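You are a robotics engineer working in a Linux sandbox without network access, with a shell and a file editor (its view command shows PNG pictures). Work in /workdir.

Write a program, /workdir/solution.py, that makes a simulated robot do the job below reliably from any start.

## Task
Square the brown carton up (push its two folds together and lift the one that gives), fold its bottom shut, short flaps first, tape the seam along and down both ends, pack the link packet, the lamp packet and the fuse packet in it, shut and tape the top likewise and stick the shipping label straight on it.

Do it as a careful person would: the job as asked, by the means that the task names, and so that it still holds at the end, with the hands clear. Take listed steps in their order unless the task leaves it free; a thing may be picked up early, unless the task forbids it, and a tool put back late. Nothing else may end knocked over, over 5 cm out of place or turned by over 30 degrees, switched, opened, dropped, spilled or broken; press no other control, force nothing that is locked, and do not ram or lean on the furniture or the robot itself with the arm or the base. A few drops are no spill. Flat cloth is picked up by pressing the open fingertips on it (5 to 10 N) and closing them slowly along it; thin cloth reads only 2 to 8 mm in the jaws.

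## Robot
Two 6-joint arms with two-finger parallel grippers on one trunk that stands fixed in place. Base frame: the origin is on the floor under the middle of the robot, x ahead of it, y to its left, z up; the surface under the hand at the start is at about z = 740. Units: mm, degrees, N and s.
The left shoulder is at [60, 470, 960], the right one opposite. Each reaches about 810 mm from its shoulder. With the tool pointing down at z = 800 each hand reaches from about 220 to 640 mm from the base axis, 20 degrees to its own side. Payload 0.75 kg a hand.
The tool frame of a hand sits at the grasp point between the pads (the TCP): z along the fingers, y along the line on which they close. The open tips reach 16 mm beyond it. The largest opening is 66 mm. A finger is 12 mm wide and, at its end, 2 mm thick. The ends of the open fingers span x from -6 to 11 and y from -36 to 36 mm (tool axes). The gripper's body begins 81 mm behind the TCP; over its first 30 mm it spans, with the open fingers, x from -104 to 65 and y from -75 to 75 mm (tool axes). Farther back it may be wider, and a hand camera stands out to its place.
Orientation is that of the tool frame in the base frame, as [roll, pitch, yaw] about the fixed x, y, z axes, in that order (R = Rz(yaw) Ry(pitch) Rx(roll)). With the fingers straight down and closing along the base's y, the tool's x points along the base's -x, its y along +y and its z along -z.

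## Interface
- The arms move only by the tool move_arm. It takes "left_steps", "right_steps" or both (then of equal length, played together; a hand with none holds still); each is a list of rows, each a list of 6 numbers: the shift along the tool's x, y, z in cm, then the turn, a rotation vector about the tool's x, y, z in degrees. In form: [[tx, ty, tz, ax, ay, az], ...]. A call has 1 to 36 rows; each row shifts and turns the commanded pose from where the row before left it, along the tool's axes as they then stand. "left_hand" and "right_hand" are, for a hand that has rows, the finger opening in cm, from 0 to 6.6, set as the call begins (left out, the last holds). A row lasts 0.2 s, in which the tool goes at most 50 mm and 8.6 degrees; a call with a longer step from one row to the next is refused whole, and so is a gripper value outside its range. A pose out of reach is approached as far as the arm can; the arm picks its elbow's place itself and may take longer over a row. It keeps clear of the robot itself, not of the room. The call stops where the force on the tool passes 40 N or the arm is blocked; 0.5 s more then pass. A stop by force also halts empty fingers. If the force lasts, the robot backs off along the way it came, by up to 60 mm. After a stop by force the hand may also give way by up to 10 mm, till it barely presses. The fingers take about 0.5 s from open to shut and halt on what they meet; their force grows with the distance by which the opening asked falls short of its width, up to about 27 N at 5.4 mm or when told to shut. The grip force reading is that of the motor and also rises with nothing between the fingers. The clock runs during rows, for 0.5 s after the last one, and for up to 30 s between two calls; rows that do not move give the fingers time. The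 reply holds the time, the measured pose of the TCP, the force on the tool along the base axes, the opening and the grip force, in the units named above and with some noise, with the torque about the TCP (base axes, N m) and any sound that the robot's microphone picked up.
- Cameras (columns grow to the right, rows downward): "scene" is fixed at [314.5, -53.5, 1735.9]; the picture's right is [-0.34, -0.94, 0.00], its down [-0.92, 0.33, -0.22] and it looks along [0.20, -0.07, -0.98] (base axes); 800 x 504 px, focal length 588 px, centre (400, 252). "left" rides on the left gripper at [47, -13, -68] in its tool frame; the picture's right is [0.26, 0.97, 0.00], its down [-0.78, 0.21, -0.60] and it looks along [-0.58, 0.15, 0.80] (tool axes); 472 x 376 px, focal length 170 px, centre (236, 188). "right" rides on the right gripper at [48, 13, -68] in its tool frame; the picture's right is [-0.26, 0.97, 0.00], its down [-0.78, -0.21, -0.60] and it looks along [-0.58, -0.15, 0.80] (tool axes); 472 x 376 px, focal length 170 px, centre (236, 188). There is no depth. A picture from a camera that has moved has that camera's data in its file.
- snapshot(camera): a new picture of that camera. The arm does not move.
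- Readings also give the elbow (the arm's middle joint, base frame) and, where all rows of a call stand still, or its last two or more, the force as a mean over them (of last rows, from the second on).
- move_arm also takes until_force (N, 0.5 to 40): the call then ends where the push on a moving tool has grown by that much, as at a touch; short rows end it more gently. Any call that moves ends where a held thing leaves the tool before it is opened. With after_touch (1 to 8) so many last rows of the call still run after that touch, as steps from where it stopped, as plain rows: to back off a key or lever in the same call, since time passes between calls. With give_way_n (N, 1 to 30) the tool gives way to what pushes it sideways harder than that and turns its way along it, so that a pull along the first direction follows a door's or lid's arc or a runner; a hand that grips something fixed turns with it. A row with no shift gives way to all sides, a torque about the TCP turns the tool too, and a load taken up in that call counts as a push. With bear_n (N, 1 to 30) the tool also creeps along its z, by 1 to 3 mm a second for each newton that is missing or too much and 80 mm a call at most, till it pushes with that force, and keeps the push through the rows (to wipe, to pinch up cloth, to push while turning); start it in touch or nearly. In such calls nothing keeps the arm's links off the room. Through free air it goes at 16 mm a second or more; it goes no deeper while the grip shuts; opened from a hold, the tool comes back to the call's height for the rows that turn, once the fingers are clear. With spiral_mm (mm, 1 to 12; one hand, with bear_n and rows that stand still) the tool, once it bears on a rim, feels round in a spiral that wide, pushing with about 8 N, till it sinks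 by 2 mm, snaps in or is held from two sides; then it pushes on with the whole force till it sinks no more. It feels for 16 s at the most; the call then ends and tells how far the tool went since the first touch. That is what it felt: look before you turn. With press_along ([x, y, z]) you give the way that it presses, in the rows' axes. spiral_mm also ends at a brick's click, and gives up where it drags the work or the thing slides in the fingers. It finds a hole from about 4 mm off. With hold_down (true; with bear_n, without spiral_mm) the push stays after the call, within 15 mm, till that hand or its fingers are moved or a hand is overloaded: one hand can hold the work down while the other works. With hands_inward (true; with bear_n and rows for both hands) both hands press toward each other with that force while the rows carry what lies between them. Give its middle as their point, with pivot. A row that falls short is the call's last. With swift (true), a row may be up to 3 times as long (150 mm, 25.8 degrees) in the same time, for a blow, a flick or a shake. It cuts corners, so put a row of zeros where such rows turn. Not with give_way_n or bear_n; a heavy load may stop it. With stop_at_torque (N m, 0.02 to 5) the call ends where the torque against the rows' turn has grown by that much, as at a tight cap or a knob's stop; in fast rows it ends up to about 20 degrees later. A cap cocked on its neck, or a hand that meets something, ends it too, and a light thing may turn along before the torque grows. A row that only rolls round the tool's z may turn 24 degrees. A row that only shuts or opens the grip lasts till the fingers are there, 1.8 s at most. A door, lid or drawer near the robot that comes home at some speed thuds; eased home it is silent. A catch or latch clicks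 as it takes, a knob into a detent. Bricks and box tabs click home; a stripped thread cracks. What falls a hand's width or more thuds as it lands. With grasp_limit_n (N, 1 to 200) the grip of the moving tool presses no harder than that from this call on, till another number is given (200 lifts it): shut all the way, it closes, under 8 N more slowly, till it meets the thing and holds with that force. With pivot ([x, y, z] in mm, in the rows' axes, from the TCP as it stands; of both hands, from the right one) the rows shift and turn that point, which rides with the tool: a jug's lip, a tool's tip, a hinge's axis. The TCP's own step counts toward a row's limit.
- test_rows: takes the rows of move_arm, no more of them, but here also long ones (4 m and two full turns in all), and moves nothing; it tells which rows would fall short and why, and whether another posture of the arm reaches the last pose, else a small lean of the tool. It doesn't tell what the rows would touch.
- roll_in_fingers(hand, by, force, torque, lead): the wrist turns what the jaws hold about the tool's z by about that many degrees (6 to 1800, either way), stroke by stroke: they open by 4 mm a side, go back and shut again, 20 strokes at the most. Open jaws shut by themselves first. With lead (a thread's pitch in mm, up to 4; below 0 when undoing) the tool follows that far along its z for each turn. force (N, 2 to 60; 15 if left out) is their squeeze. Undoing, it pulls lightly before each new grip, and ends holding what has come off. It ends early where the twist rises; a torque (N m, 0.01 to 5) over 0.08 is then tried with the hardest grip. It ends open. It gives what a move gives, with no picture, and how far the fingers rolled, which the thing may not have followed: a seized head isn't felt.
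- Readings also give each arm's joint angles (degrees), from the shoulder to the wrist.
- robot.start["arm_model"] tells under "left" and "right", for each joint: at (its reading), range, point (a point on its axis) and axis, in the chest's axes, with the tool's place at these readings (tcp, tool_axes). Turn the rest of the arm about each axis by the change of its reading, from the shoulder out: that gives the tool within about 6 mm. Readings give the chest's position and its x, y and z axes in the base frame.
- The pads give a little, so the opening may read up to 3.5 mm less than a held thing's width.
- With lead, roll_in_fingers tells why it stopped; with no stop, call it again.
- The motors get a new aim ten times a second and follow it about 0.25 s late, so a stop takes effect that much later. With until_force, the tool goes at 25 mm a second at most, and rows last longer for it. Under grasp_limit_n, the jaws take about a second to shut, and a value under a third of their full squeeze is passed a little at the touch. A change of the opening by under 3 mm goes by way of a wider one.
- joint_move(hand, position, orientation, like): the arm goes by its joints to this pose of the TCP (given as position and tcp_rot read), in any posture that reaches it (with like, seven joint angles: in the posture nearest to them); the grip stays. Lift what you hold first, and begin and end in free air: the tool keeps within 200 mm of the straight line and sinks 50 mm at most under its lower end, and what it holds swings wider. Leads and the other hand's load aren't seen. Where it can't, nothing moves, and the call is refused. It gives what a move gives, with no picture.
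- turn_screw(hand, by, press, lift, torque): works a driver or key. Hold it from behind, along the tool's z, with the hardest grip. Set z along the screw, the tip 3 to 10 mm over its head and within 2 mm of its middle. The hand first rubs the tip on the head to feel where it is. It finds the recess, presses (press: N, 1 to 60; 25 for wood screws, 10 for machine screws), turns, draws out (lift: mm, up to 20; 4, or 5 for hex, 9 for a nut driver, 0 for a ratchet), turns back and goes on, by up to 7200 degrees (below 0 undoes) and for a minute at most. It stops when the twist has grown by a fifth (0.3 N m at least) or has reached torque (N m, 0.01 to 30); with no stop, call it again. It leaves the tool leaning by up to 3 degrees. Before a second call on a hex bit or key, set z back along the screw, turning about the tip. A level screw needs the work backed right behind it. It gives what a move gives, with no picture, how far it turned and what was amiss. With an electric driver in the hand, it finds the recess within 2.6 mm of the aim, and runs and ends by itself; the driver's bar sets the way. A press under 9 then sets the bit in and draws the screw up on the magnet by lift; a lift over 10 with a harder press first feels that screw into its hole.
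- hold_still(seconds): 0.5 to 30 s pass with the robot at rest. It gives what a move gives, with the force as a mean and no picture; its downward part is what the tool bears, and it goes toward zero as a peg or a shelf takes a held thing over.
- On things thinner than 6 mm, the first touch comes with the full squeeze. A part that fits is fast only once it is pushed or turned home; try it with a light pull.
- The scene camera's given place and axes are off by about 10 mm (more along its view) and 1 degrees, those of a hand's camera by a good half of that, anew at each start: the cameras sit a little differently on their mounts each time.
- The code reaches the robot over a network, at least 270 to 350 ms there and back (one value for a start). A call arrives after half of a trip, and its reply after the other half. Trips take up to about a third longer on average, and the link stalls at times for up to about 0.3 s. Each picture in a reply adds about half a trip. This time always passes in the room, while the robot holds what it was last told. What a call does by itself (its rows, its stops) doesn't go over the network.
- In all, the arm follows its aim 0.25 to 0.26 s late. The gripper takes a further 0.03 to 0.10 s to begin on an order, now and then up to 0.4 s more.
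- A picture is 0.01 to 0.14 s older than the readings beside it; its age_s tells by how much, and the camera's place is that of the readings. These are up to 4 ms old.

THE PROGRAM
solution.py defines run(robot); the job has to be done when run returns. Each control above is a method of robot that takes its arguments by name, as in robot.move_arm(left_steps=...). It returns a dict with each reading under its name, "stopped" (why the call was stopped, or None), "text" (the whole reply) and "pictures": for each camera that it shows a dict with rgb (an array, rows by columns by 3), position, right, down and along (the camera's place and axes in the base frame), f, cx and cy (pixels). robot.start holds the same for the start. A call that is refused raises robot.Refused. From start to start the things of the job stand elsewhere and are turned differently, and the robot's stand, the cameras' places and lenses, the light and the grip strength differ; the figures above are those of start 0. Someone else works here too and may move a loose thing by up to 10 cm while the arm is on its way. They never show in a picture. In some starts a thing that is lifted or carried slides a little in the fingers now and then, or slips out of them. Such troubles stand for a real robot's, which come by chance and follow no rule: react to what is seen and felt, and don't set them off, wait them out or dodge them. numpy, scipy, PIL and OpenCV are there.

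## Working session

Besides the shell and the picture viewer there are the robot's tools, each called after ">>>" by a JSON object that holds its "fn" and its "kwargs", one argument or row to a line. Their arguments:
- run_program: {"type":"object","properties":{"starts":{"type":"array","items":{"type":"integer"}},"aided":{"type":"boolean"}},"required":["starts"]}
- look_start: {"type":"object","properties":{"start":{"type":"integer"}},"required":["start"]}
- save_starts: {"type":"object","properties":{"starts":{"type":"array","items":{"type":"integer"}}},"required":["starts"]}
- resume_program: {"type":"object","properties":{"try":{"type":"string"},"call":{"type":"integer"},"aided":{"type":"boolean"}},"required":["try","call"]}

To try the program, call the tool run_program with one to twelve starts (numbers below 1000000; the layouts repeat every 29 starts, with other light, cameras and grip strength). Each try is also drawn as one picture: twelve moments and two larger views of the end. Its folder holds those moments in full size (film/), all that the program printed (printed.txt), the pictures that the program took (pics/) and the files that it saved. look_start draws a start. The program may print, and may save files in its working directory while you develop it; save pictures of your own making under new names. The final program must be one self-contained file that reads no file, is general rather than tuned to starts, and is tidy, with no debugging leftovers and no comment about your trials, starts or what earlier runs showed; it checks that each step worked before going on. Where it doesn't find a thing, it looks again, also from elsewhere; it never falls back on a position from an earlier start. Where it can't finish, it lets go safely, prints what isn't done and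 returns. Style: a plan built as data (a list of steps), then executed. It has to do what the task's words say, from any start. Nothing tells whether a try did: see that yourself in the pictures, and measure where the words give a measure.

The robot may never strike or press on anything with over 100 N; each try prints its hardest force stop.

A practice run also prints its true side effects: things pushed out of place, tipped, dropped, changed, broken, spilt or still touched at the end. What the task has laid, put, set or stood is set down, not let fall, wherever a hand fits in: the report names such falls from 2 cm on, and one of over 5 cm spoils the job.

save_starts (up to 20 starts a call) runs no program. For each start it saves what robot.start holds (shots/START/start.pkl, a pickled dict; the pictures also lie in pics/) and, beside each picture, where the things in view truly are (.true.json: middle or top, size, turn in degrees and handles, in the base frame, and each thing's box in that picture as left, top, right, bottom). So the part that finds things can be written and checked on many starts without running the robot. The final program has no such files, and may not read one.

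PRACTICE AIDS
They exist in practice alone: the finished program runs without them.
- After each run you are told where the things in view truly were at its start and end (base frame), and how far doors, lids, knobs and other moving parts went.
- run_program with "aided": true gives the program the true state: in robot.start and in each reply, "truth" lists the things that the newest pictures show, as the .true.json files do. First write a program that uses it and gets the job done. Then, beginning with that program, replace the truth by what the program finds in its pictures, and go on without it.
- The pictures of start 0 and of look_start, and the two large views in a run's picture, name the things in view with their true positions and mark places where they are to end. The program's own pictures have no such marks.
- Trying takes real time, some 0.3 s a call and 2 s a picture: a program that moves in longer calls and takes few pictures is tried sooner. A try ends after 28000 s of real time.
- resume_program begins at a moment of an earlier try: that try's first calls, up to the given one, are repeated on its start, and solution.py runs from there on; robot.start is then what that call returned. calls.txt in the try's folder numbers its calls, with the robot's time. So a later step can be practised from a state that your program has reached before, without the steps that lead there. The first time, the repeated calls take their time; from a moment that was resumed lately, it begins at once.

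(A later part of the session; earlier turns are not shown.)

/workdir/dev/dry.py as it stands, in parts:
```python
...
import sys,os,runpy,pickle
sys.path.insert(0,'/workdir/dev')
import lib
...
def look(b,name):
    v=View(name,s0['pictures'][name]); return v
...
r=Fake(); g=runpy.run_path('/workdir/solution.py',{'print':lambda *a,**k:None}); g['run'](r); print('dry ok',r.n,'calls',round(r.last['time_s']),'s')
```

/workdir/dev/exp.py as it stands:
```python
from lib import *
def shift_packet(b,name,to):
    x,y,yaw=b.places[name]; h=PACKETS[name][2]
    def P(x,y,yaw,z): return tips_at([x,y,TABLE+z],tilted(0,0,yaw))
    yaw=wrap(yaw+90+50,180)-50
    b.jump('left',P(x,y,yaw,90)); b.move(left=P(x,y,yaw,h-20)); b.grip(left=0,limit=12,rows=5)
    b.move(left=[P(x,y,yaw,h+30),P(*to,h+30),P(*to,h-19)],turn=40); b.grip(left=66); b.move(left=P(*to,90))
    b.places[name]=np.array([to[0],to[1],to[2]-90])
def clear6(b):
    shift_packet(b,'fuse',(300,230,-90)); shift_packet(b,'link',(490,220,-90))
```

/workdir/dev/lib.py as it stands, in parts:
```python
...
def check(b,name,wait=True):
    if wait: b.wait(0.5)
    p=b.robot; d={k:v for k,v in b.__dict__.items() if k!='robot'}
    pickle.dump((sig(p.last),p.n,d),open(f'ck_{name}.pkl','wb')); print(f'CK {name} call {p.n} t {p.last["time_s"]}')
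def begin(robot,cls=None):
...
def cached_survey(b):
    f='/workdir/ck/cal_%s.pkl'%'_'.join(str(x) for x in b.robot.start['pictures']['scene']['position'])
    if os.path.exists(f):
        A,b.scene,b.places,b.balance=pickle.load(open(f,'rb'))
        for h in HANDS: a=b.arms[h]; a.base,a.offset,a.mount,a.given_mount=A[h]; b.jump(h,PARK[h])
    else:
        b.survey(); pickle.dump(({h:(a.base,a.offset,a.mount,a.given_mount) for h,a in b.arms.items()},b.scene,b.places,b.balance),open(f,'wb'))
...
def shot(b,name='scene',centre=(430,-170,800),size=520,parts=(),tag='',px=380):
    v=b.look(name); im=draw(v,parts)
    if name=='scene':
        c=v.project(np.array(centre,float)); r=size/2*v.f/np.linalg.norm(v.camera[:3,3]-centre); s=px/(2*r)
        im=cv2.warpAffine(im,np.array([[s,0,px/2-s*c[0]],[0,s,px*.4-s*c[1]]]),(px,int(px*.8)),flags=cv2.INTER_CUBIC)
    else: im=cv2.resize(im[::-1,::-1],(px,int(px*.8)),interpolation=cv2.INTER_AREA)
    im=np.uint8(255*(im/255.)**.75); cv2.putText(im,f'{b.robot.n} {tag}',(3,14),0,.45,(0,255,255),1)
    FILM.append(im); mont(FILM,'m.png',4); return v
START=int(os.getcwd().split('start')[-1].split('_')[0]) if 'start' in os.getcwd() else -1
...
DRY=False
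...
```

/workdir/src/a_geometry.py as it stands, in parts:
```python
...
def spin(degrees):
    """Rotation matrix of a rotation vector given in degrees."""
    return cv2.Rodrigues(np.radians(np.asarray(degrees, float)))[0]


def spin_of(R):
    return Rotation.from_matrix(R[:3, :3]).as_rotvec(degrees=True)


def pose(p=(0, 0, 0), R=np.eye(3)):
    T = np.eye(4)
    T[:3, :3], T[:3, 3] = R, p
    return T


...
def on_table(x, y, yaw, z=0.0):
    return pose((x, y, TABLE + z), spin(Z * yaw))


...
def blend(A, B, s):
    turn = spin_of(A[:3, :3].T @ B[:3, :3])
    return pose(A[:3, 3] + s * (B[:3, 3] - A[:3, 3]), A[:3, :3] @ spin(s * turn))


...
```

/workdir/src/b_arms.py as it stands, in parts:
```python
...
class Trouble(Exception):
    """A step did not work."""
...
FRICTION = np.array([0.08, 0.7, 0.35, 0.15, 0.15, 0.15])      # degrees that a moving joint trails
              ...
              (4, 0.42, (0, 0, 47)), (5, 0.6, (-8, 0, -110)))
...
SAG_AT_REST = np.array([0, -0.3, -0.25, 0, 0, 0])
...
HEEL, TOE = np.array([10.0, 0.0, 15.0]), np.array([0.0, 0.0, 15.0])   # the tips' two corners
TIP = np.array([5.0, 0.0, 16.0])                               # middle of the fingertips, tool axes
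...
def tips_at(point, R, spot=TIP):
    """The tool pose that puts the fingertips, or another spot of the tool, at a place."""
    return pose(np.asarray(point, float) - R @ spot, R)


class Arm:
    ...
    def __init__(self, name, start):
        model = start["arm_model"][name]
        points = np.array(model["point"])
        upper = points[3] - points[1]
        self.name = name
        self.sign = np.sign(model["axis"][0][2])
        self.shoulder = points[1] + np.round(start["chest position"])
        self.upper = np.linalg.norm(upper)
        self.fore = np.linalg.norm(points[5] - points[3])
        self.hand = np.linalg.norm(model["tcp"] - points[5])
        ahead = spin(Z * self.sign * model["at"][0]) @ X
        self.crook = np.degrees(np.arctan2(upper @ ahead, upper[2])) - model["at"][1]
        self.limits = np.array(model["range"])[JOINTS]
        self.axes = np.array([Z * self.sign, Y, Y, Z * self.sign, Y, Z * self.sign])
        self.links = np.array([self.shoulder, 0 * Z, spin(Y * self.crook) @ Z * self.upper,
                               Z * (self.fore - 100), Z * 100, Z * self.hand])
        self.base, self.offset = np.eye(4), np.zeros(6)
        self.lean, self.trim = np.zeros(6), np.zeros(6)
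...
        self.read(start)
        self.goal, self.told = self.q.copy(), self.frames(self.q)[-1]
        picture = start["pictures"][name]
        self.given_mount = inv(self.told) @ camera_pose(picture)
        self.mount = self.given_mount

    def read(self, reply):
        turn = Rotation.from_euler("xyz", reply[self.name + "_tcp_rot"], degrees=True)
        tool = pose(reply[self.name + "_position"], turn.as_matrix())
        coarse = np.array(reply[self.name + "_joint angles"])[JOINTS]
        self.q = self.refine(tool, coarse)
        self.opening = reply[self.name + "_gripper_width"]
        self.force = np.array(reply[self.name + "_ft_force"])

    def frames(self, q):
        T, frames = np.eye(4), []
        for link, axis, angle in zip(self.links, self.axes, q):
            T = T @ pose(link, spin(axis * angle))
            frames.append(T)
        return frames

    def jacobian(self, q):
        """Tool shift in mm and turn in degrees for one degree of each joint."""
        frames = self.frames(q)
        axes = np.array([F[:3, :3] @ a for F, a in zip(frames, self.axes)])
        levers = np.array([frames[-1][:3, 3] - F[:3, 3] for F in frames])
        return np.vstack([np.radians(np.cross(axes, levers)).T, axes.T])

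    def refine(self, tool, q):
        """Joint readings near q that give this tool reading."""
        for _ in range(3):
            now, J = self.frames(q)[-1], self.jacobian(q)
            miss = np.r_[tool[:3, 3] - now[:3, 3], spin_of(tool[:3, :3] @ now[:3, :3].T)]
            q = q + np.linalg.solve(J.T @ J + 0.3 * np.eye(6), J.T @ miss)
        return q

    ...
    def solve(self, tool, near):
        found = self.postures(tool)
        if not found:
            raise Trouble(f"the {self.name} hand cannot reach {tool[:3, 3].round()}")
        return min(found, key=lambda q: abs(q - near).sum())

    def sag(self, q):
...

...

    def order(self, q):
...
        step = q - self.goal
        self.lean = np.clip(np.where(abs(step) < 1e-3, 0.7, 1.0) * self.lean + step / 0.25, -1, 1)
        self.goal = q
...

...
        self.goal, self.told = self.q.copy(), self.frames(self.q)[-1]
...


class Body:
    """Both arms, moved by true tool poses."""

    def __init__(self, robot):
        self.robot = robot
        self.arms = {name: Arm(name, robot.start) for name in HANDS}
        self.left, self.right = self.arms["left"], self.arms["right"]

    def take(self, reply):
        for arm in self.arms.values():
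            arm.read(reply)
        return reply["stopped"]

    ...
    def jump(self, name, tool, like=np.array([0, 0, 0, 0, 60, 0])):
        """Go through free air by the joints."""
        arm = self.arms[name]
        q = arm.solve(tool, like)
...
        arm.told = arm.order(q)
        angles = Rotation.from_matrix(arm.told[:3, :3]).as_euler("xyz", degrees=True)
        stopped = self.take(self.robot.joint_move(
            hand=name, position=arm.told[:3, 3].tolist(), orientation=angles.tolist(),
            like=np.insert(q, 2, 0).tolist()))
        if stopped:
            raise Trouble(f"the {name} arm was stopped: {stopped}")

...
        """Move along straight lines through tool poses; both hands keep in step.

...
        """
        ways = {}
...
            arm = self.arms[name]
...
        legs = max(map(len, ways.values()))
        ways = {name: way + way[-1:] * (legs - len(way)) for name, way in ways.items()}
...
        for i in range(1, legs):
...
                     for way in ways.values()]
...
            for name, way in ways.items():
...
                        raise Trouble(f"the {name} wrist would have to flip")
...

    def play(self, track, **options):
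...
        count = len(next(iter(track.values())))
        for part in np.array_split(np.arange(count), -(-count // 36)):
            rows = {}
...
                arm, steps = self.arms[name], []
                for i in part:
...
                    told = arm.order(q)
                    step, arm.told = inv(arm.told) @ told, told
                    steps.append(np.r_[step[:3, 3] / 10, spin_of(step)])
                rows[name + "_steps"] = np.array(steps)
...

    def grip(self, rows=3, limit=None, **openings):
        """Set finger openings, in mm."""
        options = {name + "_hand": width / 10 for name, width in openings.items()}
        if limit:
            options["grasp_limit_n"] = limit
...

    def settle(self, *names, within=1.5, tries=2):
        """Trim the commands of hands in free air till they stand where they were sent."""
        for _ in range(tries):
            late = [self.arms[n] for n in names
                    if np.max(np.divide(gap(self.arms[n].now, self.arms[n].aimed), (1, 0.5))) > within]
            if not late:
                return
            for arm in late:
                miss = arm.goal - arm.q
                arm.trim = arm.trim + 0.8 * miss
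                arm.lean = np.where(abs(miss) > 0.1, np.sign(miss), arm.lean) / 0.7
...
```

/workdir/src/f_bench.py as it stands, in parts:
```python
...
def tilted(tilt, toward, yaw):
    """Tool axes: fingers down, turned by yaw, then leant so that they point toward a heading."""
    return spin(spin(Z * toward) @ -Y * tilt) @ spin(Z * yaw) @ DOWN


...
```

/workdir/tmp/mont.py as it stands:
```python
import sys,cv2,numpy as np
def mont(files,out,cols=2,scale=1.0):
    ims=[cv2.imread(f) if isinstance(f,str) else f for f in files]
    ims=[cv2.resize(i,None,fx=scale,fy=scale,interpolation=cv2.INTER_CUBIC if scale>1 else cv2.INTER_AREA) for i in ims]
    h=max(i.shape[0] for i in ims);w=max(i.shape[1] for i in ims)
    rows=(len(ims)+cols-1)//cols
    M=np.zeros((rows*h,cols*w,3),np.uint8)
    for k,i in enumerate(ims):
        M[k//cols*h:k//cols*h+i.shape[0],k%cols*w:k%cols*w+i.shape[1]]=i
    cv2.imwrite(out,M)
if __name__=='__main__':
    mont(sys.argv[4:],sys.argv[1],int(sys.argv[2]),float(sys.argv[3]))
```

>>> {"fn": "run_program", "kwargs": {
  "starts": [6,35,64],
  "aided": true
}}

```text
start 6: the program crashed; ended at 49 s after 30 calls; force stops 0; side effects: none; picture: runs/013_start6/film.png
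truly, at the start (base frame, mm): brown carton middle [420.0, -140.0, 742.0], turned -90.0 degrees; link packet middle [428.0, 64.0, 757.0], turned -68.0 degrees; brown carton inside top [378.0, -140.0, 813.0], turned -90.0 degrees; lamp packet middle [398.0, 224.0, 759.0], turned -66.0 degrees; fuse packet middle [302.0, 61.0, 755.0], turned -161.0 degrees; shipping label middle [573.0, 90.0, 815.0], turned -90.0 degrees; brown carton left bottom flap middle [340.0, -110.0, 748.0], turned to 0.0 degrees (shut 90.0, open 0.0); brown carton front bottom flap middle [336.0, -140.0, 742.0], turned to 0.0 degrees (shut 90.0, open 0.0); brown carton left wall middle [420.0, -110.0, 748.0], turned to 2.0 degrees (shut 90.0, open 0.0); brown carton back bottom flap middle [336.0, -280.0, 751.0], turned to 0.0 degrees (shut 90.0, open 0.0); brown carton back wall middle [420.0, -280.0, 751.0], turned to 178.0 degrees (shut 90.0, open 0.0); brown carton left top flap middle [500.0, -110.0, 748.0], turned to 0.0 degrees (shut 90.0, open 0.0); brown carton front top flap middle [504.0, -140.0, 742.0], turned to 0.0 degrees (shut 90.0, open 0.0); brown carton back top flap middle [504.0, -280.0, 751.0], turned to 0.0 degrees (shut 90.0, open 0.0); label feeder middle [606.0, 90.0, 777.0], turned -90.0 degrees
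truly, at the end (base frame, mm): brown carton middle [453.0, -147.0, 752.0], turned -95.0 degrees; link packet middle [489.0, 223.0, 757.0], turned -179.0 degrees; brown carton inside top [411.0, -136.0, 824.0], turned -95.0 degrees; lamp packet middle [394.0, 224.0, 759.0], turned -66.0 degrees; fuse packet middle [299.0, 232.0, 755.0], turned -180.0 degrees; shipping label middle [573.0, 90.0, 815.0], turned -90.0 degrees; brown carton right wall middle [437.0, -316.0, 773.0], turned to 2.1 degrees (shut 90.0, open 0.0); brown carton left wall middle [455.0, -117.0, 755.0], turned to 2.1 degrees (shut 90.0, open 0.0); brown carton back wall middle [440.0, -285.0, 776.0], turned to 177.9 degrees (shut 90.0, open 0.0); brown carton left bottom flap middle [376.0, -109.0, 755.0], turned to 0.0 degrees (shut 90.0, open 0.0); brown carton left top flap middle [535.0, -124.0, 755.0], turned to 0.0 degrees (shut 90.0, open 0.0); red tape gun middle [464.0, -506.0, 769.0], turned 10.0 degrees; brown carton back bottom flap middle [356.0, -277.0, 776.0], turned to 0.0 degrees (shut 90.0, open 0.0); brown carton back top flap middle [523.0, -293.0, 776.0], turned to 0.0 degrees (shut 90.0, open 0.0); brown carton front bottom flap middle [369.0, -139.0, 752.0], turned to 0.0 degrees (shut 90.0, open 0.0); brown carton front top flap middle [536.0, -155.0, 752.0], turned to 0.0 degrees (shut 90.0, open 0.0)
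truly, parts that move: brown carton left bottom flap turns from 90 (shut) to 0 (open) degrees: 0 at the start, 0 to 0 on the way, 0 at the end; brown carton front bottom flap turns from 90 (shut) to 0 (open) degrees: 0 at the start, 0 to 0 on the way, 0 at the end; brown carton left wall turns from 90 (shut) to 0 (open) degrees: 2 at the start, 2 to 2.1 on the way, 2.1 at the end; brown carton back bottom flap turns from 90 (shut) to 0 (open) degrees: 0 at the start, 0 to 0 on the way, 0 at the end; brown carton back wall turns from 90 (shut) to 0 (open) degrees: 178 at the start, 177.9 to 178 on the way, 177.9 at the end; brown carton left top flap turns from 90 (shut) to 0 (open) degrees: 0 at the start, 0 to 0 on the way, 0 at the end; brown carton front top flap turns from 90 (shut) to 0 (open) degrees: 0 at the start, 0 to 0 on the way, 0 at the end; brown carton back top flap turns from 90 (shut) to 0 (open) degrees: 0 at the start, 0 to 0 on the way, 0 at the end
Traceback (most recent call last):
  File "solution.py", line 17, in run
    b.move(left=L(-100+d*.8,-1),right=R(238-d,rz+40),speed=30,rest=1); rep(d)
    ~~~~~~^^^^^^^^^^^^^^^^^^^^^^^^^^^^^^^^^^^^^^^^^^^^^^^^^^^^^^^^^^^
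  File "/workdir/src/b_arms.py", line 189, in move
    self.play({name: qs[1:] + qs[-1:] * rest for name, qs in track.items()}, **options)
    ~~~~~~~~~^^^^^^^^^^^^^^^^^^^^^^^^^^^^^^^^^^^^^^^^^^^^^^^^^^^^^^^^^^^^^^^^^^^^^^^^^^
  File "/workdir/src/b_arms.py", line 210, in play
    raise Trouble(f"a move was stopped: {stopped}")
lib.Trouble: a move was stopped: stopped in row 3 (right hand): the arm was blocked (hand on something outside); the commanded pose is now the measured one

start 35: the program ran to its end; ended at 52 s after 31 calls; force stops 0; side effects: ks carton right is still touched; ks carton back is still touched; ks carton left is still touched; picture: runs/013_start35/film.png
truly, at the start (base frame, mm): link packet middle [428.0, 64.0, 757.0], turned -68.0 degrees; brown carton inside top [378.0, -140.0, 813.0], turned -90.0 degrees; lamp packet middle [398.0, 224.0, 759.0], turned -66.0 degrees; fuse packet middle [302.0, 61.0, 755.0], turned -161.0 degrees; shipping label middle [573.0, 90.0, 815.0], turned -90.0 degrees; brown carton left bottom flap middle [340.0, -110.0, 748.0], turned to 0.0 degrees (shut 90.0, open 0.0); brown carton front bottom flap middle [336.0, -140.0, 742.0], turned to 0.0 degrees (shut 90.0, open 0.0); brown carton left wall middle [420.0, -110.0, 748.0], turned to 2.0 degrees (shut 90.0, open 0.0); brown carton back bottom flap middle [336.0, -280.0, 751.0], turned to 0.0 degrees (shut 90.0, open 0.0); brown carton back wall middle [420.0, -280.0, 751.0], turned to 178.0 degrees (shut 90.0, open 0.0); brown carton left top flap middle [500.0, -110.0, 748.0], turned to 0.0 degrees (shut 90.0, open 0.0); brown carton front top flap middle [504.0, -140.0, 742.0], turned to 0.0 degrees (shut 90.0, open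 0.0); brown carton back top flap middle [504.0, -280.0, 751.0], turned to 0.0 degrees (shut 90.0, open 0.0); label feeder middle [606.0, 90.0, 777.0], turned -90.0 degrees
truly, at the end (base frame, mm): brown carton middle [441.0, -147.0, 742.0], turned -92.0 degrees; link packet middle [493.0, 223.0, 757.0], turned -180.0 degrees; brown carton inside top [399.0, -145.0, 813.0], turned -92.0 degrees; lamp packet middle [396.0, 225.0, 759.0], turned -65.0 degrees; fuse packet middle [301.0, 231.0, 755.0], turned -180.0 degrees; shipping label middle [573.0, 90.0, 815.0], turned -90.0 degrees; brown carton left wall middle [442.0, -113.0, 767.0], turned to 17.9 degrees (shut 90.0, open 0.0); brown carton right wall middle [436.0, -314.0, 763.0], turned to 17.9 degrees (shut 90.0, open 0.0); brown carton back wall middle [437.0, -280.0, 789.0], turned to 162.1 degrees (shut 90.0, open 0.0); brown carton right bottom flap middle [356.0, -311.0, 763.0], turned to -0.0 degrees (shut 90.0, open 0.0); brown carton left top flap middle [522.0, -115.0, 767.0], turned to 0.0 degrees (shut 90.0, open 0.0); brown carton left bottom flap middle [362.0, -110.0, 767.0], turned to 0.0 degrees (shut 90.0, open 0.0); brown carton right top flap middle [516.0, -316.0, 763.0], turned to -0.0 degrees (shut 90.0, open 0.0); red tape gun middle [465.0, -509.0, 769.0], turned 9.0 degrees; brown carton back bottom flap middle [353.0, -277.0, 789.0], turned to 0.0 degrees (shut 90.0, open 0.0); brown carton back top flap middle [521.0, -282.0, 789.0], turned to 0.0 degrees (shut 90.0, open 0.0)
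truly, parts that move: brown carton left bottom flap turns from 90 (shut) to 0 (open) degrees: 0 at the start, 0 to 0 on the way, 0 at the end; brown carton front bottom flap turns from 90 (shut) to 0 (open) degrees: 0 at the start, 0 to 0.1 on the way, 0.1 at the end; brown carton left wall turns from 90 (shut) to 0 (open) degrees: 2 at the start, 2 to 17.9 on the way, 17.9 at the end; brown carton back bottom flap turns from 90 (shut) to 0 (open) degrees: 0 at the start, 0 to 0 on the way, 0 at the end; brown carton back wall turns from 90 (shut) to 0 (open) degrees: 178 at the start, 162.1 to 178 on the way, 162.1 at the end; brown carton left top flap turns from 90 (shut) to 0 (open) degrees: 0 at the start, 0 to 0 on the way, 0 at the end; brown carton front top flap turns from 90 (shut) to 0 (open) degrees: 0 at the start, 0 to 0 on the way, 0 at the end; brown carton back top flap turns from 90 (shut) to 0 (open) degrees: 0 at the start, 0 to 0 on the way, 0 at the end

start 64: the program ran to its end; ended at 48 s after 30 calls; force stops 0; side effects: ks carton is still touched; ks carton back is still touched; ks carton left is still touched; picture: runs/013_start64/film.png
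truly, at the start (base frame, mm): brown carton middle [420.0, -140.0, 742.0], turned -90.0 degrees; link packet middle [428.0, 64.0, 757.0], turned -68.0 degrees; brown carton inside top [378.0, -140.0, 813.0], turned -90.0 degrees; lamp packet middle [398.0, 224.0, 759.0], turned -66.0 degrees; fuse packet middle [302.0, 61.0, 755.0], turned -161.0 degrees; shipping label middle [573.0, 90.0, 815.0], turned -90.0 degrees; brown carton left bottom flap middle [340.0, -110.0, 748.0], turned to 0.0 degrees (shut 90.0, open 0.0); brown carton front bottom flap middle [336.0, -140.0, 742.0], turned to 0.0 degrees (shut 90.0, open 0.0); brown carton back bottom flap middle [336.0, -280.0, 751.0], turned to 0.0 degrees (shut 90.0, open 0.0); brown carton left wall middle [420.0, -110.0, 748.0], turned to 2.0 degrees (shut 90.0, open 0.0); brown carton back wall middle [420.0, -280.0, 751.0], turned to 178.0 degrees (shut 90.0, open 0.0); label feeder middle [606.0, 90.0, 777.0], turned -90.0 degrees; brown carton left top flap middle [500.0, -110.0, 748.0], turned to 0.0 degrees (shut 90.0, open 0.0); brown carton front top flap middle [504.0, -140.0, 742.0], turned to 0.0 degrees (shut 90.0, open 0.0); brown carton back top flap middle [504.0, -280.0, 751.0], turned to 0.0 degrees (shut 90.0, open 0.0)
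truly, at the end (base frame, mm): brown carton middle [427.0, -145.0, 743.0], turned -90.0 degrees; link packet middle [494.0, 219.0, 757.0], turned 180.0 degrees; brown carton inside top [385.0, -145.0, 814.0], turned -90.0 degrees; lamp packet middle [398.0, 224.0, 759.0], turned -66.0 degrees; fuse packet middle [300.0, 235.0, 755.0], turned -180.0 degrees; shipping label middle [573.0, 90.0, 815.0], turned -90.0 degrees; brown carton left wall middle [427.0, -111.0, 769.0], turned to 18.8 degrees (shut 90.0, open 0.0); brown carton right wall middle [426.0, -312.0, 764.0], turned to 18.8 degrees (shut 90.0, open 0.0); brown carton left top flap middle [507.0, -112.0, 769.0], turned to 0.0 degrees (shut 90.0, open 0.0); brown carton back wall middle [426.0, -278.0, 790.0], turned to 161.2 degrees (shut 90.0, open 0.0); brown carton left bottom flap middle [347.0, -110.0, 769.0], turned to 0.0 degrees (shut 90.0, open 0.0); brown carton front top flap middle [511.0, -146.0, 743.0], turned to 0.8 degrees (shut 90.0, open 0.0); brown carton back bottom flap middle [342.0, -277.0, 790.0], turned to 0.0 degrees (shut 90.0, open 0.0); red tape gun middle [464.0, -506.0, 769.0], turned 10.0 degrees; brown carton back top flap middle [510.0, -279.0, 790.0], turned to 0.0 degrees (shut 90.0, open 0.0); brown carton front bottom flap middle [343.0, -144.0, 743.0], turned to 0.1 degrees (shut 90.0, open 0.0)
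truly, parts that move: brown carton left bottom flap turns from 90 (shut) to 0 (open) degrees: 0 at the start, 0 to 0 on the way, 0 at the end; brown carton front bottom flap turns from 90 (shut) to 0 (open) degrees: 0 at the start, 0 to 0.1 on the way, 0.1 at the end; brown carton back bottom flap turns from 90 (shut) to 0 (open) degrees: 0 at the start, 0 to 0 on the way, 0 at the end; brown carton left wall turns from 90 (shut) to 0 (open) degrees: 2 at the start, 2 to 18.8 on the way, 18.8 at the end; brown carton back wall turns from 90 (shut) to 0 (open) degrees: 178 at the start, 161.2 to 178 on the way, 161.2 at the end; brown carton left top flap turns from 90 (shut) to 0 (open) degrees: 0 at the start, 0 to 0 on the way, 0 at the end; brown carton front top flap turns from 90 (shut) to 0 (open) degrees: 0 at the start, 0 to 0.8 on the way, 0.8 at the end; brown carton back top flap turns from 90 (shut) to 0 (open) degrees: 0 at the start, 0 to 0 on the way, 0 at the end
```

```bash
cd /workdir; for s in 6 35 64; do grep -v "^{" runs/013_start$s/log.txt | cut -c1-170; done
```

```text
touch [-99.1   0.6   9.2] [246.2   0.4   2. ] [-4.6  5.3  3.2] [-5.7 -4.3  5.8] 2.0
lift [-97.2  14.3   9.6] [246.1   1.5  39.8] [-4.6 11.   5.3] [ 1.5 -8.7 -3.3] 2.0
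CK s1 call 23 t 41.9
24 [-96.3  17.1   9.7] [246.7   4.6  40.6] [-8.3 19.4 11.4] [ -5.7 -16.4   2.3] 2.1
32 [-96.4  25.4   9.9] [247.2   6.   39.6] [-10.6  25.8  15. ] [ -5.  -21.7   3.3] 2.1
40 [-96.4  33.4  10.1] [247.5   7.6  39.2] [-11.1  29.4  15.6] [ -5.  -25.1   3.7] 2.1
  [30] stops so far: 1
  [30] stopped in row 3 (right hand): the arm was blocked (hand on something outside); the commanded pose is now the measured one
touch [-99.3   2.7   8.2] [243.    2.2   8.5] [-7.   9.3  5.3] [-1.1 -3.6  2.3] 2.0
lift [-96.3  16.3   8.4] [244.9   4.2  47.6] [-4.9 11.9  5.1] [ 3.  -8.9 -4.3] 2.0
CK s1 call 24 t 45.0
24 [-95.4  18.4   8.3] [245.4   6.8  47.2] [-10.2  21.4  12.9] [ -0.5 -15.6   0.9] 2.1
32 [-94.4  24.3   8.3] [243.7   8.7  47.3] [-8.2 21.6 11.1] [ -3.5 -17.7   2.3] 17.8
CK s2 call 31 t 51.5
touch [-104.     7.3    6.1] [244.7  -1.4   0.9] [-6.6 10.   5.3] [-5.4 -3.8  3.6] 2.0
lift [-100.    21.8    6.2] [245.5   0.8  38.5] [4.3 4.4 2.8] [ 1.5 -8.4 -3.2] 2.0
CK s1 call 23 t 41.7
24 [-99.8  22.    6. ] [245.    2.2  40. ] [-11.1  21.5   9.4] [ -5.4 -14.4   1.9] 2.0
32 [-97.4  27.    6.4] [243.4   3.1  39.9] [-6.4 21.6 10. ] [ -6.2 -18.2   3.9] 18.7
CK s2 call 30 t 48.0
```

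```bash
cd /workdir
python - <<'E'
p='src/b_arms.py'; s=open(p).read()
s=s.replace('''SAG = np.array([0, 0.13, 0.15, 0.7, 0.2, 3.0])                 # degrees for each N m of weight''','''SAG = np.array([0, 0.13, 0.15, 0.7, 0.2, 3.0])                 # degrees for each N m of own weight
GIVE = np.array([0.78, 0.13, 0.15, 0.7, 0.4, 3.0])             # degrees for each N m from outside''')
s=s.replace('''        self.lean, self.trim = np.zeros(6), np.zeros(6)
''','''        self.lean, self.trim = np.zeros(6), np.zeros(6)
        self.push, self.spot, self.load = np.zeros(3), TIP, (0.0, TIP)
''')
s=s.replace('''    def order(self, q):
        """The pose to command so that the soft joints arrive at q."""
''','''    def give(self, q, force, spot):
        """How much further the joints must be sent for a spot of the tool to bear a force."""
        J, lever = self.jacobian(q), self.frames(q)[-1][:3, :3] @ spot
        return GIVE * (np.degrees(J[:3].T @ force) + J[3:].T @ np.cross(lever, force)) / 1000

    def order(self, q):
        """The pose to command so that the soft joints arrive at q and push as they should."""
''')
s=s.replace('''        return self.frames(q - self.sag(q) + FRICTION * self.lean + self.trim)[-1]''','''        bent = self.give(q, self.push, self.spot) + self.give(q, self.load[0] * Z, self.load[1])
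        return self.frames(q - self.sag(q) + bent + FRICTION * self.lean + self.trim)[-1]''')
s=s.replace("        arm.trim = np.zeros(6)\n        arm.told","        arm.trim, arm.push = np.zeros(6), np.zeros(3)\n        arm.told")
a=s.index("    def move(self"); e=s.index("    def grip(self")
s=s[:a]+'''    def move(self, left=None, right=None, push=None, speed=140.0, turn=28.0, rest=0, **options):
        """Move along straight lines through tool poses; both hands keep in step.

        push gives, for a hand, the force that it is to bear with: one, or one for each pose.
        """
        ways = {}
        for name, way in zip(HANDS, (left, right)):
            arm = self.arms[name]
            if way is not None or name in (push or {}):
                poses = np.reshape(arm.aimed if way is None else way, (-1, 4, 4))
                forces = np.broadcast_to((push or {}).get(name, arm.push), (len(poses), 3))
                ways[name] = [(arm.aimed, arm.push)] + list(zip(poses, forces))
        legs = max(map(len, ways.values()))
        ways = {name: way + way[-1:] * (legs - len(way)) for name, way in ways.items()}
        track = {name: [(self.arms[name].goal, None)] for name in ways}
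        for i in range(1, legs):
            spans = [(*gap(way[i - 1][0], way[i][0]), np.linalg.norm(way[i][1] - way[i - 1][1]))
                     for way in ways.values()]
            rows = max(1, int(np.ceil(np.max(np.divide(spans, (speed, turn, 15))) / 0.2 - 1e-6)))
            for name, way in ways.items():
                (start, first), (end, last) = way[i - 1:i + 1]
                for share in np.arange(1, rows + 1) / rows:
                    q = self.arms[name].solve(blend(start, end, share), track[name][-1][0])
                    if abs(q - track[name][-1][0]).max() > 60:
                        raise Trouble(f"the {name} wrist would have to flip")
                    track[name].append((q, first + share * (last - first)))
        self.play({name: goals[1:] + goals[-1:] * rest for name, goals in track.items()}, **options)

    def play(self, track, **options):
        """Send joint goals with their pushes, one for each row."""
        count = len(next(iter(track.values())))
        for part in np.array_split(np.arange(count), -(-count // 36)):
            rows = {}
            for name, goals in track.items():
                arm, steps = self.arms[name], []
                for i in part:
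                    q, arm.push = goals[i]
                    told = arm.order(q)
                    step, arm.told = inv(arm.told) @ told, told
                    steps.append(np.r_[step[:3, 3] / 10, spin_of(step)])
                rows[name + "_steps"] = np.array(steps)
            longest = max((np.linalg.norm(r.reshape(-1, 2, 3), axis=2) / (4.95, 8.5)).max() for r in rows.values())
            extra = {"swift": True} if longest > 1 else {}
            stopped = self.take(self.robot.move_arm(**{k: r.tolist() for k, r in rows.items()}, **options, **extra))
            if stopped:
                for name in track:
                    self.arms[name].slacken()
                raise Trouble(f"a move was stopped: {stopped}")

    def stay(self, names, rows=1, **options):
        self.play({name: [(self.arms[name].goal, self.arms[name].push)] * rows for name in names}, **options)

'''+s[e:]
s=s.replace("        self.play({name: [self.arms[name].goal] * rows for name in openings}, **options)","        self.stay(openings, rows, **options)")
s=s.replace("            self.play({arm.name: [arm.goal] for arm in late})","            self.stay([arm.name for arm in late])")
s=s.replace('''

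class Body:''','''
    def slacken(self):
        """After a stop, the command is where the arm stands."""
        self.goal, self.told = self.q.copy(), self.frames(self.q)[-1]
        self.lean, self.trim, self.push = np.zeros(6), np.zeros(6), np.zeros(3)


class Body:''')
open(p,'w').write(s)
E
cat >> dev/lib.py <<'E'
_take=Body.take
def _logged(b,r):
    o=_take(b,r)
    with open('joints.txt','a') as f:
        for h,a in b.arms.items():
            J=a.jacobian(a.q); tau=-(np.degrees(J[:3].T@a.force)/1000+J[3:].T@np.array(r[h+'_moment']))
            f.write(' '.join(f'{v:.3f}' for v in np.r_[h=='right',a.q,a.refine(a.told,a.refine(a.told,a.goal))-a.q,tau,a.sag(a.q)])+'\n')
    return o
Body.take=_logged
E
cat > solution.py <<'E'
import sys; sys.path.insert(0,'/workdir/dev')
from exp import *
def run(robot):
    b=begin(robot); cached_survey(b); clear6(b)
    rz={6:8.8,35:10.3,64:7.3}[START]
    T=on_table(*b.places['carton'])@pose([-100,0,3.5]); I=inv(T); R=T[:3,:3]
    Lp=lambda x,z,t: T@tips_at([x,0,z],tilted(t,0,0),TOE)
    Rp=lambda x,z,t: T@tips_at([x,0,z],tilted(t,180,180),TOE)
    toe=lambda h:at(I@b.arms[h].now,TOE)
    def rep(tag):
        b.look('scene'); print(tag,toe('left'),toe('right'),round(np.linalg.norm((toe('left')-toe('right'))[::2]),1),b.left.force,b.right.force,b.robot.truth.get('left wall',{}).get('now'),b.robot.truth.get('inside',{}).get('top'))
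    b.jump('left',Lp(-25,80,28)); b.jump('right',Rp(355,80,30))
    b.move(left=Lp(-12,10,28),right=Rp(352,10,30)); b.settle('left','right')
    b.move(left=Lp(-12,1.2,28),right=Rp(352,1.5,30),push={'left':-4*Z,'right':-4*Z},rest=2); rep('table')
    dz=toe('right')[2]-1.5
    b.move(right=Rp(348,rz-3.5+dz,30),push={'left':-2*Z,'right':0*Z},speed=30,rest=1); b.settle('right',within=.6,tries=4); rep('level')
    b.move(left=Lp(0,1.2,28),right=Rp(340,rz-3.5+dz,30),speed=20,rest=1); rep('touch')
    def squeeze(f,a): d=R@spin(-Y*a)@X; return {'left':f*R@X*np.cos(np.radians(a))-3*Z,'right':-f*d}
    b.move(push=squeeze(6,1),rest=1); rep('6N')
    A=[T@pose(R=spin(-Y*a))@I for a in (5,10)]
    b.move(left=[a@b.left.aimed for a in A],right=[a@b.right.aimed for a in A],push=squeeze(6,11),speed=50,rest=1); rep('lift'); check(b,'s1')
    L0=np.linalg.norm((toe('left')-toe('right'))[::2])
    for f in (10,13,16,19,22):
        b.move(push=squeeze(f,11),rest=2); rep(f)
        if np.linalg.norm((toe('left')-toe('right'))[::2])<L0-4 or DRY: break
    else: return
    def arc(t): return Rp(200+140*np.cos(np.radians(t)),140*np.sin(np.radians(t))+dz,22)
    for t,f in ((40,10),(55,7),(75,5),(95,4),(108,4)):
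        lt=np.interp(t,[25,95],[38,56])
        b.move(left=Lp(-2,10*np.sin(np.radians(lt))-3.5,lt),right=arc(t),push=squeeze(f,t*.4),speed=50,rest=1); rep(t)
    shot(b); check(b,'s2')
    b.move(right=arc(118),speed=50,rest=1); rep(118); b.settle('right'); rep('settled'); shot(b); shot(b,'left'); shot(b,'right')
    b.move(right=[arc(t) for t in (105,92,80)],push={'left':0*Z,'right':0*Z},speed=50,rest=1); rep('back')
    b.move(left=[Lp(-20,12,56),Lp(-60,100,40)],right=Rp(300,180,22)); rep('free'); shot(b); check(b,'s3')
E
python dev/dry.py 6 2>&1 | tail -8
```

```text
dry ok 31 calls 63 s
```

>>> {"fn": "run_program", "kwargs": {
  "starts": [6,35,64],
  "aided": true
}}

```text
start 6: the program ran to its end; ended at 81 s after 60 calls; force stops 0; side effects: none; picture: runs/014_start6/film.png
truly, at the start (base frame, mm): brown carton middle [420.0, -140.0, 742.0], turned -90.0 degrees; link packet middle [428.0, 64.0, 757.0], turned -68.0 degrees; brown carton inside top [378.0, -140.0, 813.0], turned -90.0 degrees; lamp packet middle [398.0, 224.0, 759.0], turned -66.0 degrees; fuse packet middle [302.0, 61.0, 755.0], turned -161.0 degrees; shipping label middle [573.0, 90.0, 815.0], turned -90.0 degrees; brown carton left bottom flap middle [340.0, -110.0, 748.0], turned to 0.0 degrees (shut 90.0, open 0.0); brown carton front bottom flap middle [336.0, -140.0, 742.0], turned to 0.0 degrees (shut 90.0, open 0.0); brown carton left wall middle [420.0, -110.0, 748.0], turned to 2.0 degrees (shut 90.0, open 0.0); brown carton back bottom flap middle [336.0, -280.0, 751.0], turned to 0.0 degrees (shut 90.0, open 0.0); brown carton back wall middle [420.0, -280.0, 751.0], turned to 178.0 degrees (shut 90.0, open 0.0); brown carton left top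 flap middle [500.0, -110.0, 748.0], turned to 0.0 degrees (shut 90.0, open 0.0); brown carton front top flap middle [504.0, -140.0, 742.0], turned to 0.0 degrees (shut 90.0, open 0.0); brown carton back top flap middle [504.0, -280.0, 751.0], turned to 0.0 degrees (shut 90.0, open 0.0); label feeder middle [606.0, 90.0, 777.0], turned -90.0 degrees
truly, at the end (base frame, mm): brown carton middle [411.0, -160.0, 742.0], turned -87.0 degrees; link packet middle [489.0, 223.0, 757.0], turned -179.0 degrees; brown carton inside top [369.0, -163.0, 813.0], turned -87.0 degrees; lamp packet middle [393.0, 225.0, 759.0], turned -66.0 degrees; fuse packet middle [299.0, 232.0, 755.0], turned -180.0 degrees; shipping label middle [573.0, 90.0, 815.0], turned -90.0 degrees; brown carton left wall middle [410.0, -130.0, 748.0], turned to 2.0 degrees (shut 90.0, open 0.0); brown carton back wall middle [419.0, -300.0, 751.0], turned to 178.0 degrees (shut 90.0, open 0.0); brown carton left top flap middle [490.0, -126.0, 748.0], turned to 0.0 degrees (shut 90.0, open 0.0); brown carton back bottom flap middle [336.0, -305.0, 751.0], turned to 0.0 degrees (shut 90.0, open 0.0); brown carton back top flap middle [503.0, -295.0, 751.0], turned to 0.0 degrees (shut 90.0, open 0.0); label feeder middle [606.0, 90.0, 777.0], turned -90.0 degrees; brown carton left bottom flap middle [330.0, -135.0, 748.0], turned to 0.0 degrees (shut 90.0, open 0.0); brown carton front top flap middle [495.0, -156.0, 742.0], turned to 0.0 degrees (shut 90.0, open 0.0); red tape gun middle [465.0, -512.0, 769.0], turned 9.0 degrees; brown carton front bottom flap middle [328.0, -165.0, 742.0], turned to 0.0 degrees (shut 90.0, open 0.0)
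truly, parts that move: brown carton left bottom flap turns from 90 (shut) to 0 (open) degrees: 0 at the start, 0 to 0 on the way, 0 at the end; brown carton front bottom flap turns from 90 (shut) to 0 (open) degrees: 0 at the start, 0 to 0 on the way, 0 at the end; brown carton left wall turns from 90 (shut) to 0 (open) degrees: 2 at the start, 2 to 2 on the way, 2 at the end; brown carton back bottom flap turns from 90 (shut) to 0 (open) degrees: 0 at the start, 0 to 0 on the way, 0 at the end; brown carton back wall turns from 90 (shut) to 0 (open) degrees: 178 at the start, 178 to 178 on the way, 178 at the end; brown carton left top flap turns from 90 (shut) to 0 (open) degrees: 0 at the start, 0 to 0 on the way, 0 at the end; brown carton front top flap turns from 90 (shut) to 0 (open) degrees: 0 at the start, 0 to 0 on the way, 0 at the end; brown carton back top flap turns from 90 (shut) to 0 (open) degrees: 0 at the start, 0 to 0 on the way, 0 at the end

start 35: the program ran to its end; ended at 87 s after 62 calls; force stops 0; side effects: none; picture: runs/014_start35/film.png
truly, at the start (base frame, mm): link packet middle [428.0, 64.0, 757.0], turned -68.0 degrees; brown carton inside top [378.0, -140.0, 813.0], turned -90.0 degrees; lamp packet middle [398.0, 224.0, 759.0], turned -66.0 degrees; fuse packet middle [302.0, 61.0, 755.0], turned -161.0 degrees; shipping label middle [573.0, 90.0, 815.0], turned -90.0 degrees; brown carton left bottom flap middle [340.0, -110.0, 748.0], turned to 0.0 degrees (shut 90.0, open 0.0); brown carton front bottom flap middle [336.0, -140.0, 742.0], turned to 0.0 degrees (shut 90.0, open 0.0); brown carton left wall middle [420.0, -110.0, 748.0], turned to 2.0 degrees (shut 90.0, open 0.0); brown carton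 back bottom flap middle [336.0, -280.0, 751.0], turned to 0.0 degrees (shut 90.0, open 0.0); brown carton back wall middle [420.0, -280.0, 751.0], turned to 178.0 degrees (shut 90.0, open 0.0); brown carton left top flap middle [500.0, -110.0, 748.0], turned to 0.0 degrees (shut 90.0, open 0.0); brown carton front top flap middle [504.0, -140.0, 742.0], turned to 0.0 degrees (shut 90.0, open 0.0); brown carton back top flap middle [504.0, -280.0, 751.0], turned to 0.0 degrees (shut 90.0, open 0.0); label feeder middle [606.0, 90.0, 777.0], turned -90.0 degrees
truly, at the end (base frame, mm): brown carton middle [411.0, -158.0, 742.0], turned -88.0 degrees; link packet middle [493.0, 222.0, 757.0], turned -180.0 degrees; brown carton inside top [369.0, -160.0, 813.0], turned -88.0 degrees; lamp packet middle [397.0, 224.0, 759.0], turned -66.0 degrees; fuse packet middle [301.0, 231.0, 755.0], turned -180.0 degrees; shipping label middle [573.0, 90.0, 815.0], turned -90.0 degrees; brown carton left wall middle [410.0, -128.0, 748.0], turned to 2.0 degrees (shut 90.0, open 0.0); brown carton back wall middle [417.0, -298.0, 751.0], turned to 178.0 degrees (shut 90.0, open 0.0); brown carton left top flap middle [490.0, -125.0, 748.0], turned to 0.0 degrees (shut 90.0, open 0.0); brown carton right top flap middle [499.0, -325.0, 744.0], turned to -0.0 degrees (shut 90.0, open 0.0); brown carton back top flap middle [501.0, -294.0, 751.0], turned to 0.0 degrees (shut 90.0, open 0.0); brown carton back bottom flap middle [334.0, -302.0, 751.0], turned to 0.0 degrees (shut 90.0, open 0.0); label feeder middle [606.0, 90.0, 777.0], turned -90.0 degrees; brown carton left bottom flap middle [330.0, -132.0, 748.0], turned to 0.0 degrees (shut 90.0, open 0.0); brown carton front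 top flap middle [495.0, -155.0, 742.0], turned to 0.0 degrees (shut 90.0, open 0.0); brown carton front bottom flap middle [328.0, -162.0, 742.0], turned to 0.0 degrees (shut 90.0, open 0.0)
truly, parts that move: brown carton left bottom flap turns from 90 (shut) to 0 (open) degrees: 0 at the start, 0 to 0 on the way, 0 at the end; brown carton front bottom flap turns from 90 (shut) to 0 (open) degrees: 0 at the start, 0 to 0 on the way, 0 at the end; brown carton left wall turns from 90 (shut) to 0 (open) degrees: 2 at the start, 2 to 2 on the way, 2 at the end; brown carton back bottom flap turns from 90 (shut) to 0 (open) degrees: 0 at the start, 0 to 0 on the way, 0 at the end; brown carton back wall turns from 90 (shut) to 0 (open) degrees: 178 at the start, 178 to 178 on the way, 178 at the end; brown carton left top flap turns from 90 (shut) to 0 (open) degrees: 0 at the start, 0 to 0 on the way, 0 at the end; brown carton front top flap turns from 90 (shut) to 0 (open) degrees: 0 at the start, 0 to 0 on the way, 0 at the end; brown carton back top flap turns from 90 (shut) to 0 (open) degrees: 0 at the start, 0 to 0 on the way, 0 at the end

start 64: the program ran to its end; ended at 85 s after 62 calls; force stops 0; side effects: none; picture: runs/014_start64/film.png
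truly, at the start (base frame, mm): brown carton middle [420.0, -140.0, 742.0], turned -90.0 degrees; link packet middle [428.0, 64.0, 757.0], turned -68.0 degrees; brown carton inside top [378.0, -140.0, 813.0], turned -90.0 degrees; lamp packet middle [398.0, 224.0, 759.0], turned -66.0 degrees; fuse packet middle [302.0, 61.0, 755.0], turned -161.0 degrees; shipping label middle [573.0, 90.0, 815.0], turned -90.0 degrees; brown carton left bottom flap middle [340.0, -110.0, 748.0], turned to 0.0 degrees (shut 90.0, open 0.0); brown carton front bottom flap middle [336.0, -140.0, 742.0], turned to 0.0 degrees (shut 90.0, open 0.0); brown carton back bottom flap middle [336.0, -280.0, 751.0], turned to 0.0 degrees (shut 90.0, open 0.0); brown carton left wall middle [420.0, -110.0, 748.0], turned to 2.0 degrees (shut 90.0, open 0.0); brown carton back wall middle [420.0, -280.0, 751.0], turned to 178.0 degrees (shut 90.0, open 0.0); label feeder middle [606.0, 90.0, 777.0], turned -90.0 degrees; brown carton left top flap middle [500.0, -110.0, 748.0], turned to 0.0 degrees (shut 90.0, open 0.0); brown carton front top flap middle [504.0, -140.0, 742.0], turned to 0.0 degrees (shut 90.0, open 0.0); brown carton back top flap middle [504.0, -280.0, 751.0], turned to 0.0 degrees (shut 90.0, open 0.0)
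truly, at the end (base frame, mm): brown carton middle [414.0, -160.0, 742.0], turned -88.0 degrees; link packet middle [494.0, 220.0, 757.0], turned -180.0 degrees; brown carton inside top [372.0, -161.0, 813.0], turned -88.0 degrees; lamp packet middle [398.0, 224.0, 759.0], turned -66.0 degrees; fuse packet middle [300.0, 234.0, 755.0], turned -180.0 degrees; shipping label middle [573.0, 90.0, 815.0], turned -90.0 degrees; brown carton left wall middle [413.0, -130.0, 748.0], turned to 2.0 degrees (shut 90.0, open 0.0); brown carton back wall middle [417.0, -300.0, 751.0], turned to 178.0 degrees (shut 90.0, open 0.0); brown carton left top flap middle [493.0, -128.0, 748.0], turned to 0.0 degrees (shut 90.0, open 0.0); brown carton left bottom flap middle [333.0, -132.0, 748.0], turned to 0.0 degrees (shut 90.0, open 0.0); brown carton back top flap middle [501.0, -298.0, 751.0], turned to 0.0 degrees (shut 90.0, open 0.0); label feeder middle [606.0, 90.0, 777.0], turned -90.0 degrees; brown carton back bottom flap middle [334.0, -302.0, 751.0], turned to 0.0 degrees (shut 90.0, open 0.0); brown carton front top flap middle [498.0, -158.0, 742.0], turned to 0.0 degrees (shut 90.0, open 0.0); brown carton front bottom flap middle [330.0, -162.0, 742.0], turned to 0.0 degrees (shut 90.0, open 0.0); red tape gun middle [465.0, -517.0, 769.0], turned 12.0 degrees
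truly, parts that move: brown carton left bottom flap turns from 90 (shut) to 0 (open) degrees: 0 at the start, 0 to 0 on the way, 0 at the end; brown carton front bottom flap turns from 90 (shut) to 0 (open) degrees: 0 at the start, 0 to 0 on the way, 0 at the end; brown carton back bottom flap turns from 90 (shut) to 0 (open) degrees: 0 at the start, 0 to 0 on the way, 0 at the end; brown carton left wall turns from 90 (shut) to 0 (open) degrees: 2 at the start, 2 to 2 on the way, 2 at the end; brown carton back wall turns from 90 (shut) to 0 (open) degrees: 178 at the start, 178 to 178 on the way, 178 at the end; brown carton left top flap turns from 90 (shut) to 0 (open) degrees: 0 at the start, 0 to 0 on the way, 0 at the end; brown carton front top flap turns from 90 (shut) to 0 (open) degrees: 0 at the start, 0 to 0 on the way, 0 at the end; brown carton back top flap turns from 90 (shut) to 0 (open) degrees: 0 at the start, 0 to 0 on the way, 0 at the end
```

```bash
cd /workdir; head -8 runs/014_start6/log.txt; head -6 runs/014_start35/log.txt; cat > tmp/stiff.py <<'E'
import numpy as np,glob,sys
D=np.vstack([np.loadtxt(f) for f in glob.glob(sys.argv[1])])
for j in range(6):
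    e,t=D[:,7+j],D[:,13+j]; A=np.c_[t,D[:,19+j],np.ones(len(t))]; c=np.linalg.lstsq(A,e,rcond=None)[0]; print(j,c.round(3),'rms',(A@c-e).std().round(3),'tau sd',t.std().round(2))
E
python tmp/stiff.py 'runs/014*/joints.txt'
```

```text
table [-11.7   0.2   2.2] [351.9   2.4   6.2] 363.6 [-6.4  6.9  8.1] [-8.2  2.1 13.7] 2.0 [378.0, -140.0, 813.0]
level [-12.1  -0.1   2.4] [347.5   0.1   9.6] 359.7 [-1.6  2.8  3.5] [ 6.4  0.  -4.5] 2.0 [378.0, -140.0, 813.0]
touch [-3.9  6.4  2.5] [340.6   0.5  10.4] 344.5 [-6.6  9.3  6.2] [ 5.  -0.5 -3.3] 2.0 [378.0, -140.0, 813.0]
6N [-0.2  2.6  2.3] [338.3  -0.2  10.6] 338.6 [4.3 1.9 3.1] [-0.1 -5.8  0.3] 2.0 [377.0, -143.0, 815.0]
lift [ 7.3 -6.1  3.3] [323.1  -4.   67.9] 322.3 [ 7.  -2.7  1.9] [ 1.1 -0.3 -3.6] 2.0 [376.0, -150.0, 813.0]
CK s1 call 33 t 51.3
10 [ 17.1 -19.6   4. ] [314.9  -5.8  68.7] 304.8 [ 4.  -2.5 -0.4] [ 2.1  0.7 -1.9] 2.0 [370.0, -162.0, 813.0]
40 [ 16.  -20.8   3.8] [289.2  -7.3  94.2] 287.7 [ 6.1 -6.2 -3.1] [-2.  -0.7 -3.6] 2.0 [369.0, -163.0, 813.0]
table [-11.   -1.2   1.7] [351.3   1.6   4.8] 362.3 [-4.   6.2  7.5] [-4.4 -0.1 11.2] 2.0 [378.0, -140.0, 813.0]
level [-11.2  -1.3   1.8] [347.6  -0.8   9.3] 358.9 [-4.5  5.2  3.9] [1.2 0.1 2.2] 2.0 [378.0, -140.0, 813.0]
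touch [-6.1  3.9  1.8] [340.4  -0.4   9.3] 346.6 [-7.  10.5  4. ] [-0.6 -0.2  1.2] 2.0 [378.0, -138.0, 814.0]
6N [-3.2  1.   2.1] [338.1  -0.8   9.5] 341.4 [-8.2 15.8  3.5] [-0.6 -6.9  2.2] 2.0 [376.0, -138.0, 815.0]
lift [ 8.5 -9.6  3.2] [320.3  -4.1  67.6] 318.4 [ 7.9 -5.9 -0.4] [-0.3 -0.1 -4.4] 2.0 [375.0, -149.0, 813.0]
CK s1 call 34 t 54.5
0 [ 0.484  0.    -0.014] rms 0.286 tau sd 0.59
1 [ 0.276 -0.041 -0.817] rms 0.446 tau sd 1.18
2 [ 0.213 -0.168 -0.31 ] rms 0.257 tau sd 1.4
3 [ 0.245 -0.057  0.099] rms 0.233 tau sd 0.2
4 [ 0.03  -2.365 -0.046] rms 0.24 tau sd 0.87
5 [  3.064 -13.075   0.033] rms 0.329 tau sd 0.07
```

```bash
cd /workdir; cat > tmp/stiff.py <<'E'
import numpy as np,glob,sys
D=np.vstack([np.loadtxt(f) for f in glob.glob(sys.argv[1])])
for h in (0,1):
  E=D[D[:,0]==h]
  for j in range(6):
    e,t=E[:,7+j],E[:,13+j]; A=np.c_[e,np.ones(len(t))]; c=np.linalg.lstsq(A,t,rcond=None)[0]; print(h,j,'give',(1/c[0]).round(2),'off',(-c[1]/c[0]).round(2),'rms Nm',(A@c-t).std().round(2),'tau sd',t.std().round(2),'e sd',e.std().round(2),'e mean',e.mean().round(2))
E
python tmp/stiff.py 'runs/014*/joints.txt'; cat tmp/servo.py | head -40
```

```text
0 0 give 0.9 off -0.02 rms Nm 0.45 tau sd 0.64 e sd 0.41 e mean 0.08
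0 1 give 0.96 off -1.17 rms Nm 1.03 tau sd 1.19 e sd 0.57 e mean -0.78
0 2 give 0.39 off -0.34 rms Nm 1.09 tau sd 1.53 e sd 0.42 e mean -0.37
0 3 give 4.91 off 0.07 rms Nm 0.19 tau sd 0.2 e sd 0.27 e mean 0.1
0 4 give 1.67 off 0.35 rms Nm 0.9 tau sd 0.92 e sd 0.27 e mean -0.09
0 5 give 66.04 off -0.32 rms Nm 0.05 tau sd 0.05 e sd 0.32 e mean 0.03
1 0 give 1.04 off -0.05 rms Nm 0.38 tau sd 0.53 e sd 0.38 e mean -0.06
1 1 give 0.68 off -0.77 rms Nm 0.81 tau sd 1.13 e sd 0.53 e mean -0.83
1 2 give 0.36 off -0.42 rms Nm 0.68 tau sd 1.23 e sd 0.37 e mean -0.33
1 3 give 8.9 off -0.09 rms Nm 0.2 tau sd 0.2 e sd 0.2 e mean 0.12
1 4 give -15.89 off 3.62 rms Nm 0.75 tau sd 0.75 e sd 0.23 e mean 0.02
1 5 give 7.41 off -0.08 rms Nm 0.06 tau sd 0.08 e sd 0.47 e mean 0.07
import sys;sys.path.append('tmp')
exec(open('tmp/study2.py').read().split("for (s,h)")[0])
for s in (8,0,6):
  st,log,shots=pickle.load(open(f'runs/004_start{s}/data.pkl','rb'))
  for h in HANDS:
    ch=base.Chain(st,h); D=[];G=[];S=[];prev=ch.at;D2=[]
    for k,(tag,r,cmd) in enumerate(log[:-2]):
        q=np.array(r[h+'_joint angles'])[base.J6]
        if tag!='jump' or abs(q-prev).max()<3: continue
        qc,_=ch.ik(cmd[h],q); D.append(q-qc); G.append(grav(h,q)); S.append(np.clip((qc-prev)/2,-1,1)); prev=q; D2.append(np.array(log[k+1][1][h+'_joint angles'])[base.J6]-qc)
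    D,G,S,D2=map(np.array,(D,G,S,D2)); o=''
    for DD in (D,D2):
      o=''
      for j in range(6):
        A=np.c_[G[:,j],S[:,j],np.ones(len(D))]; x=np.linalg.lstsq(A,DD[:,j],rcond=1e-5)[0]; o+=f'{x} {np.std(A@x-DD[:,j]):.2f}|'
      print(s,h[0],o)
```

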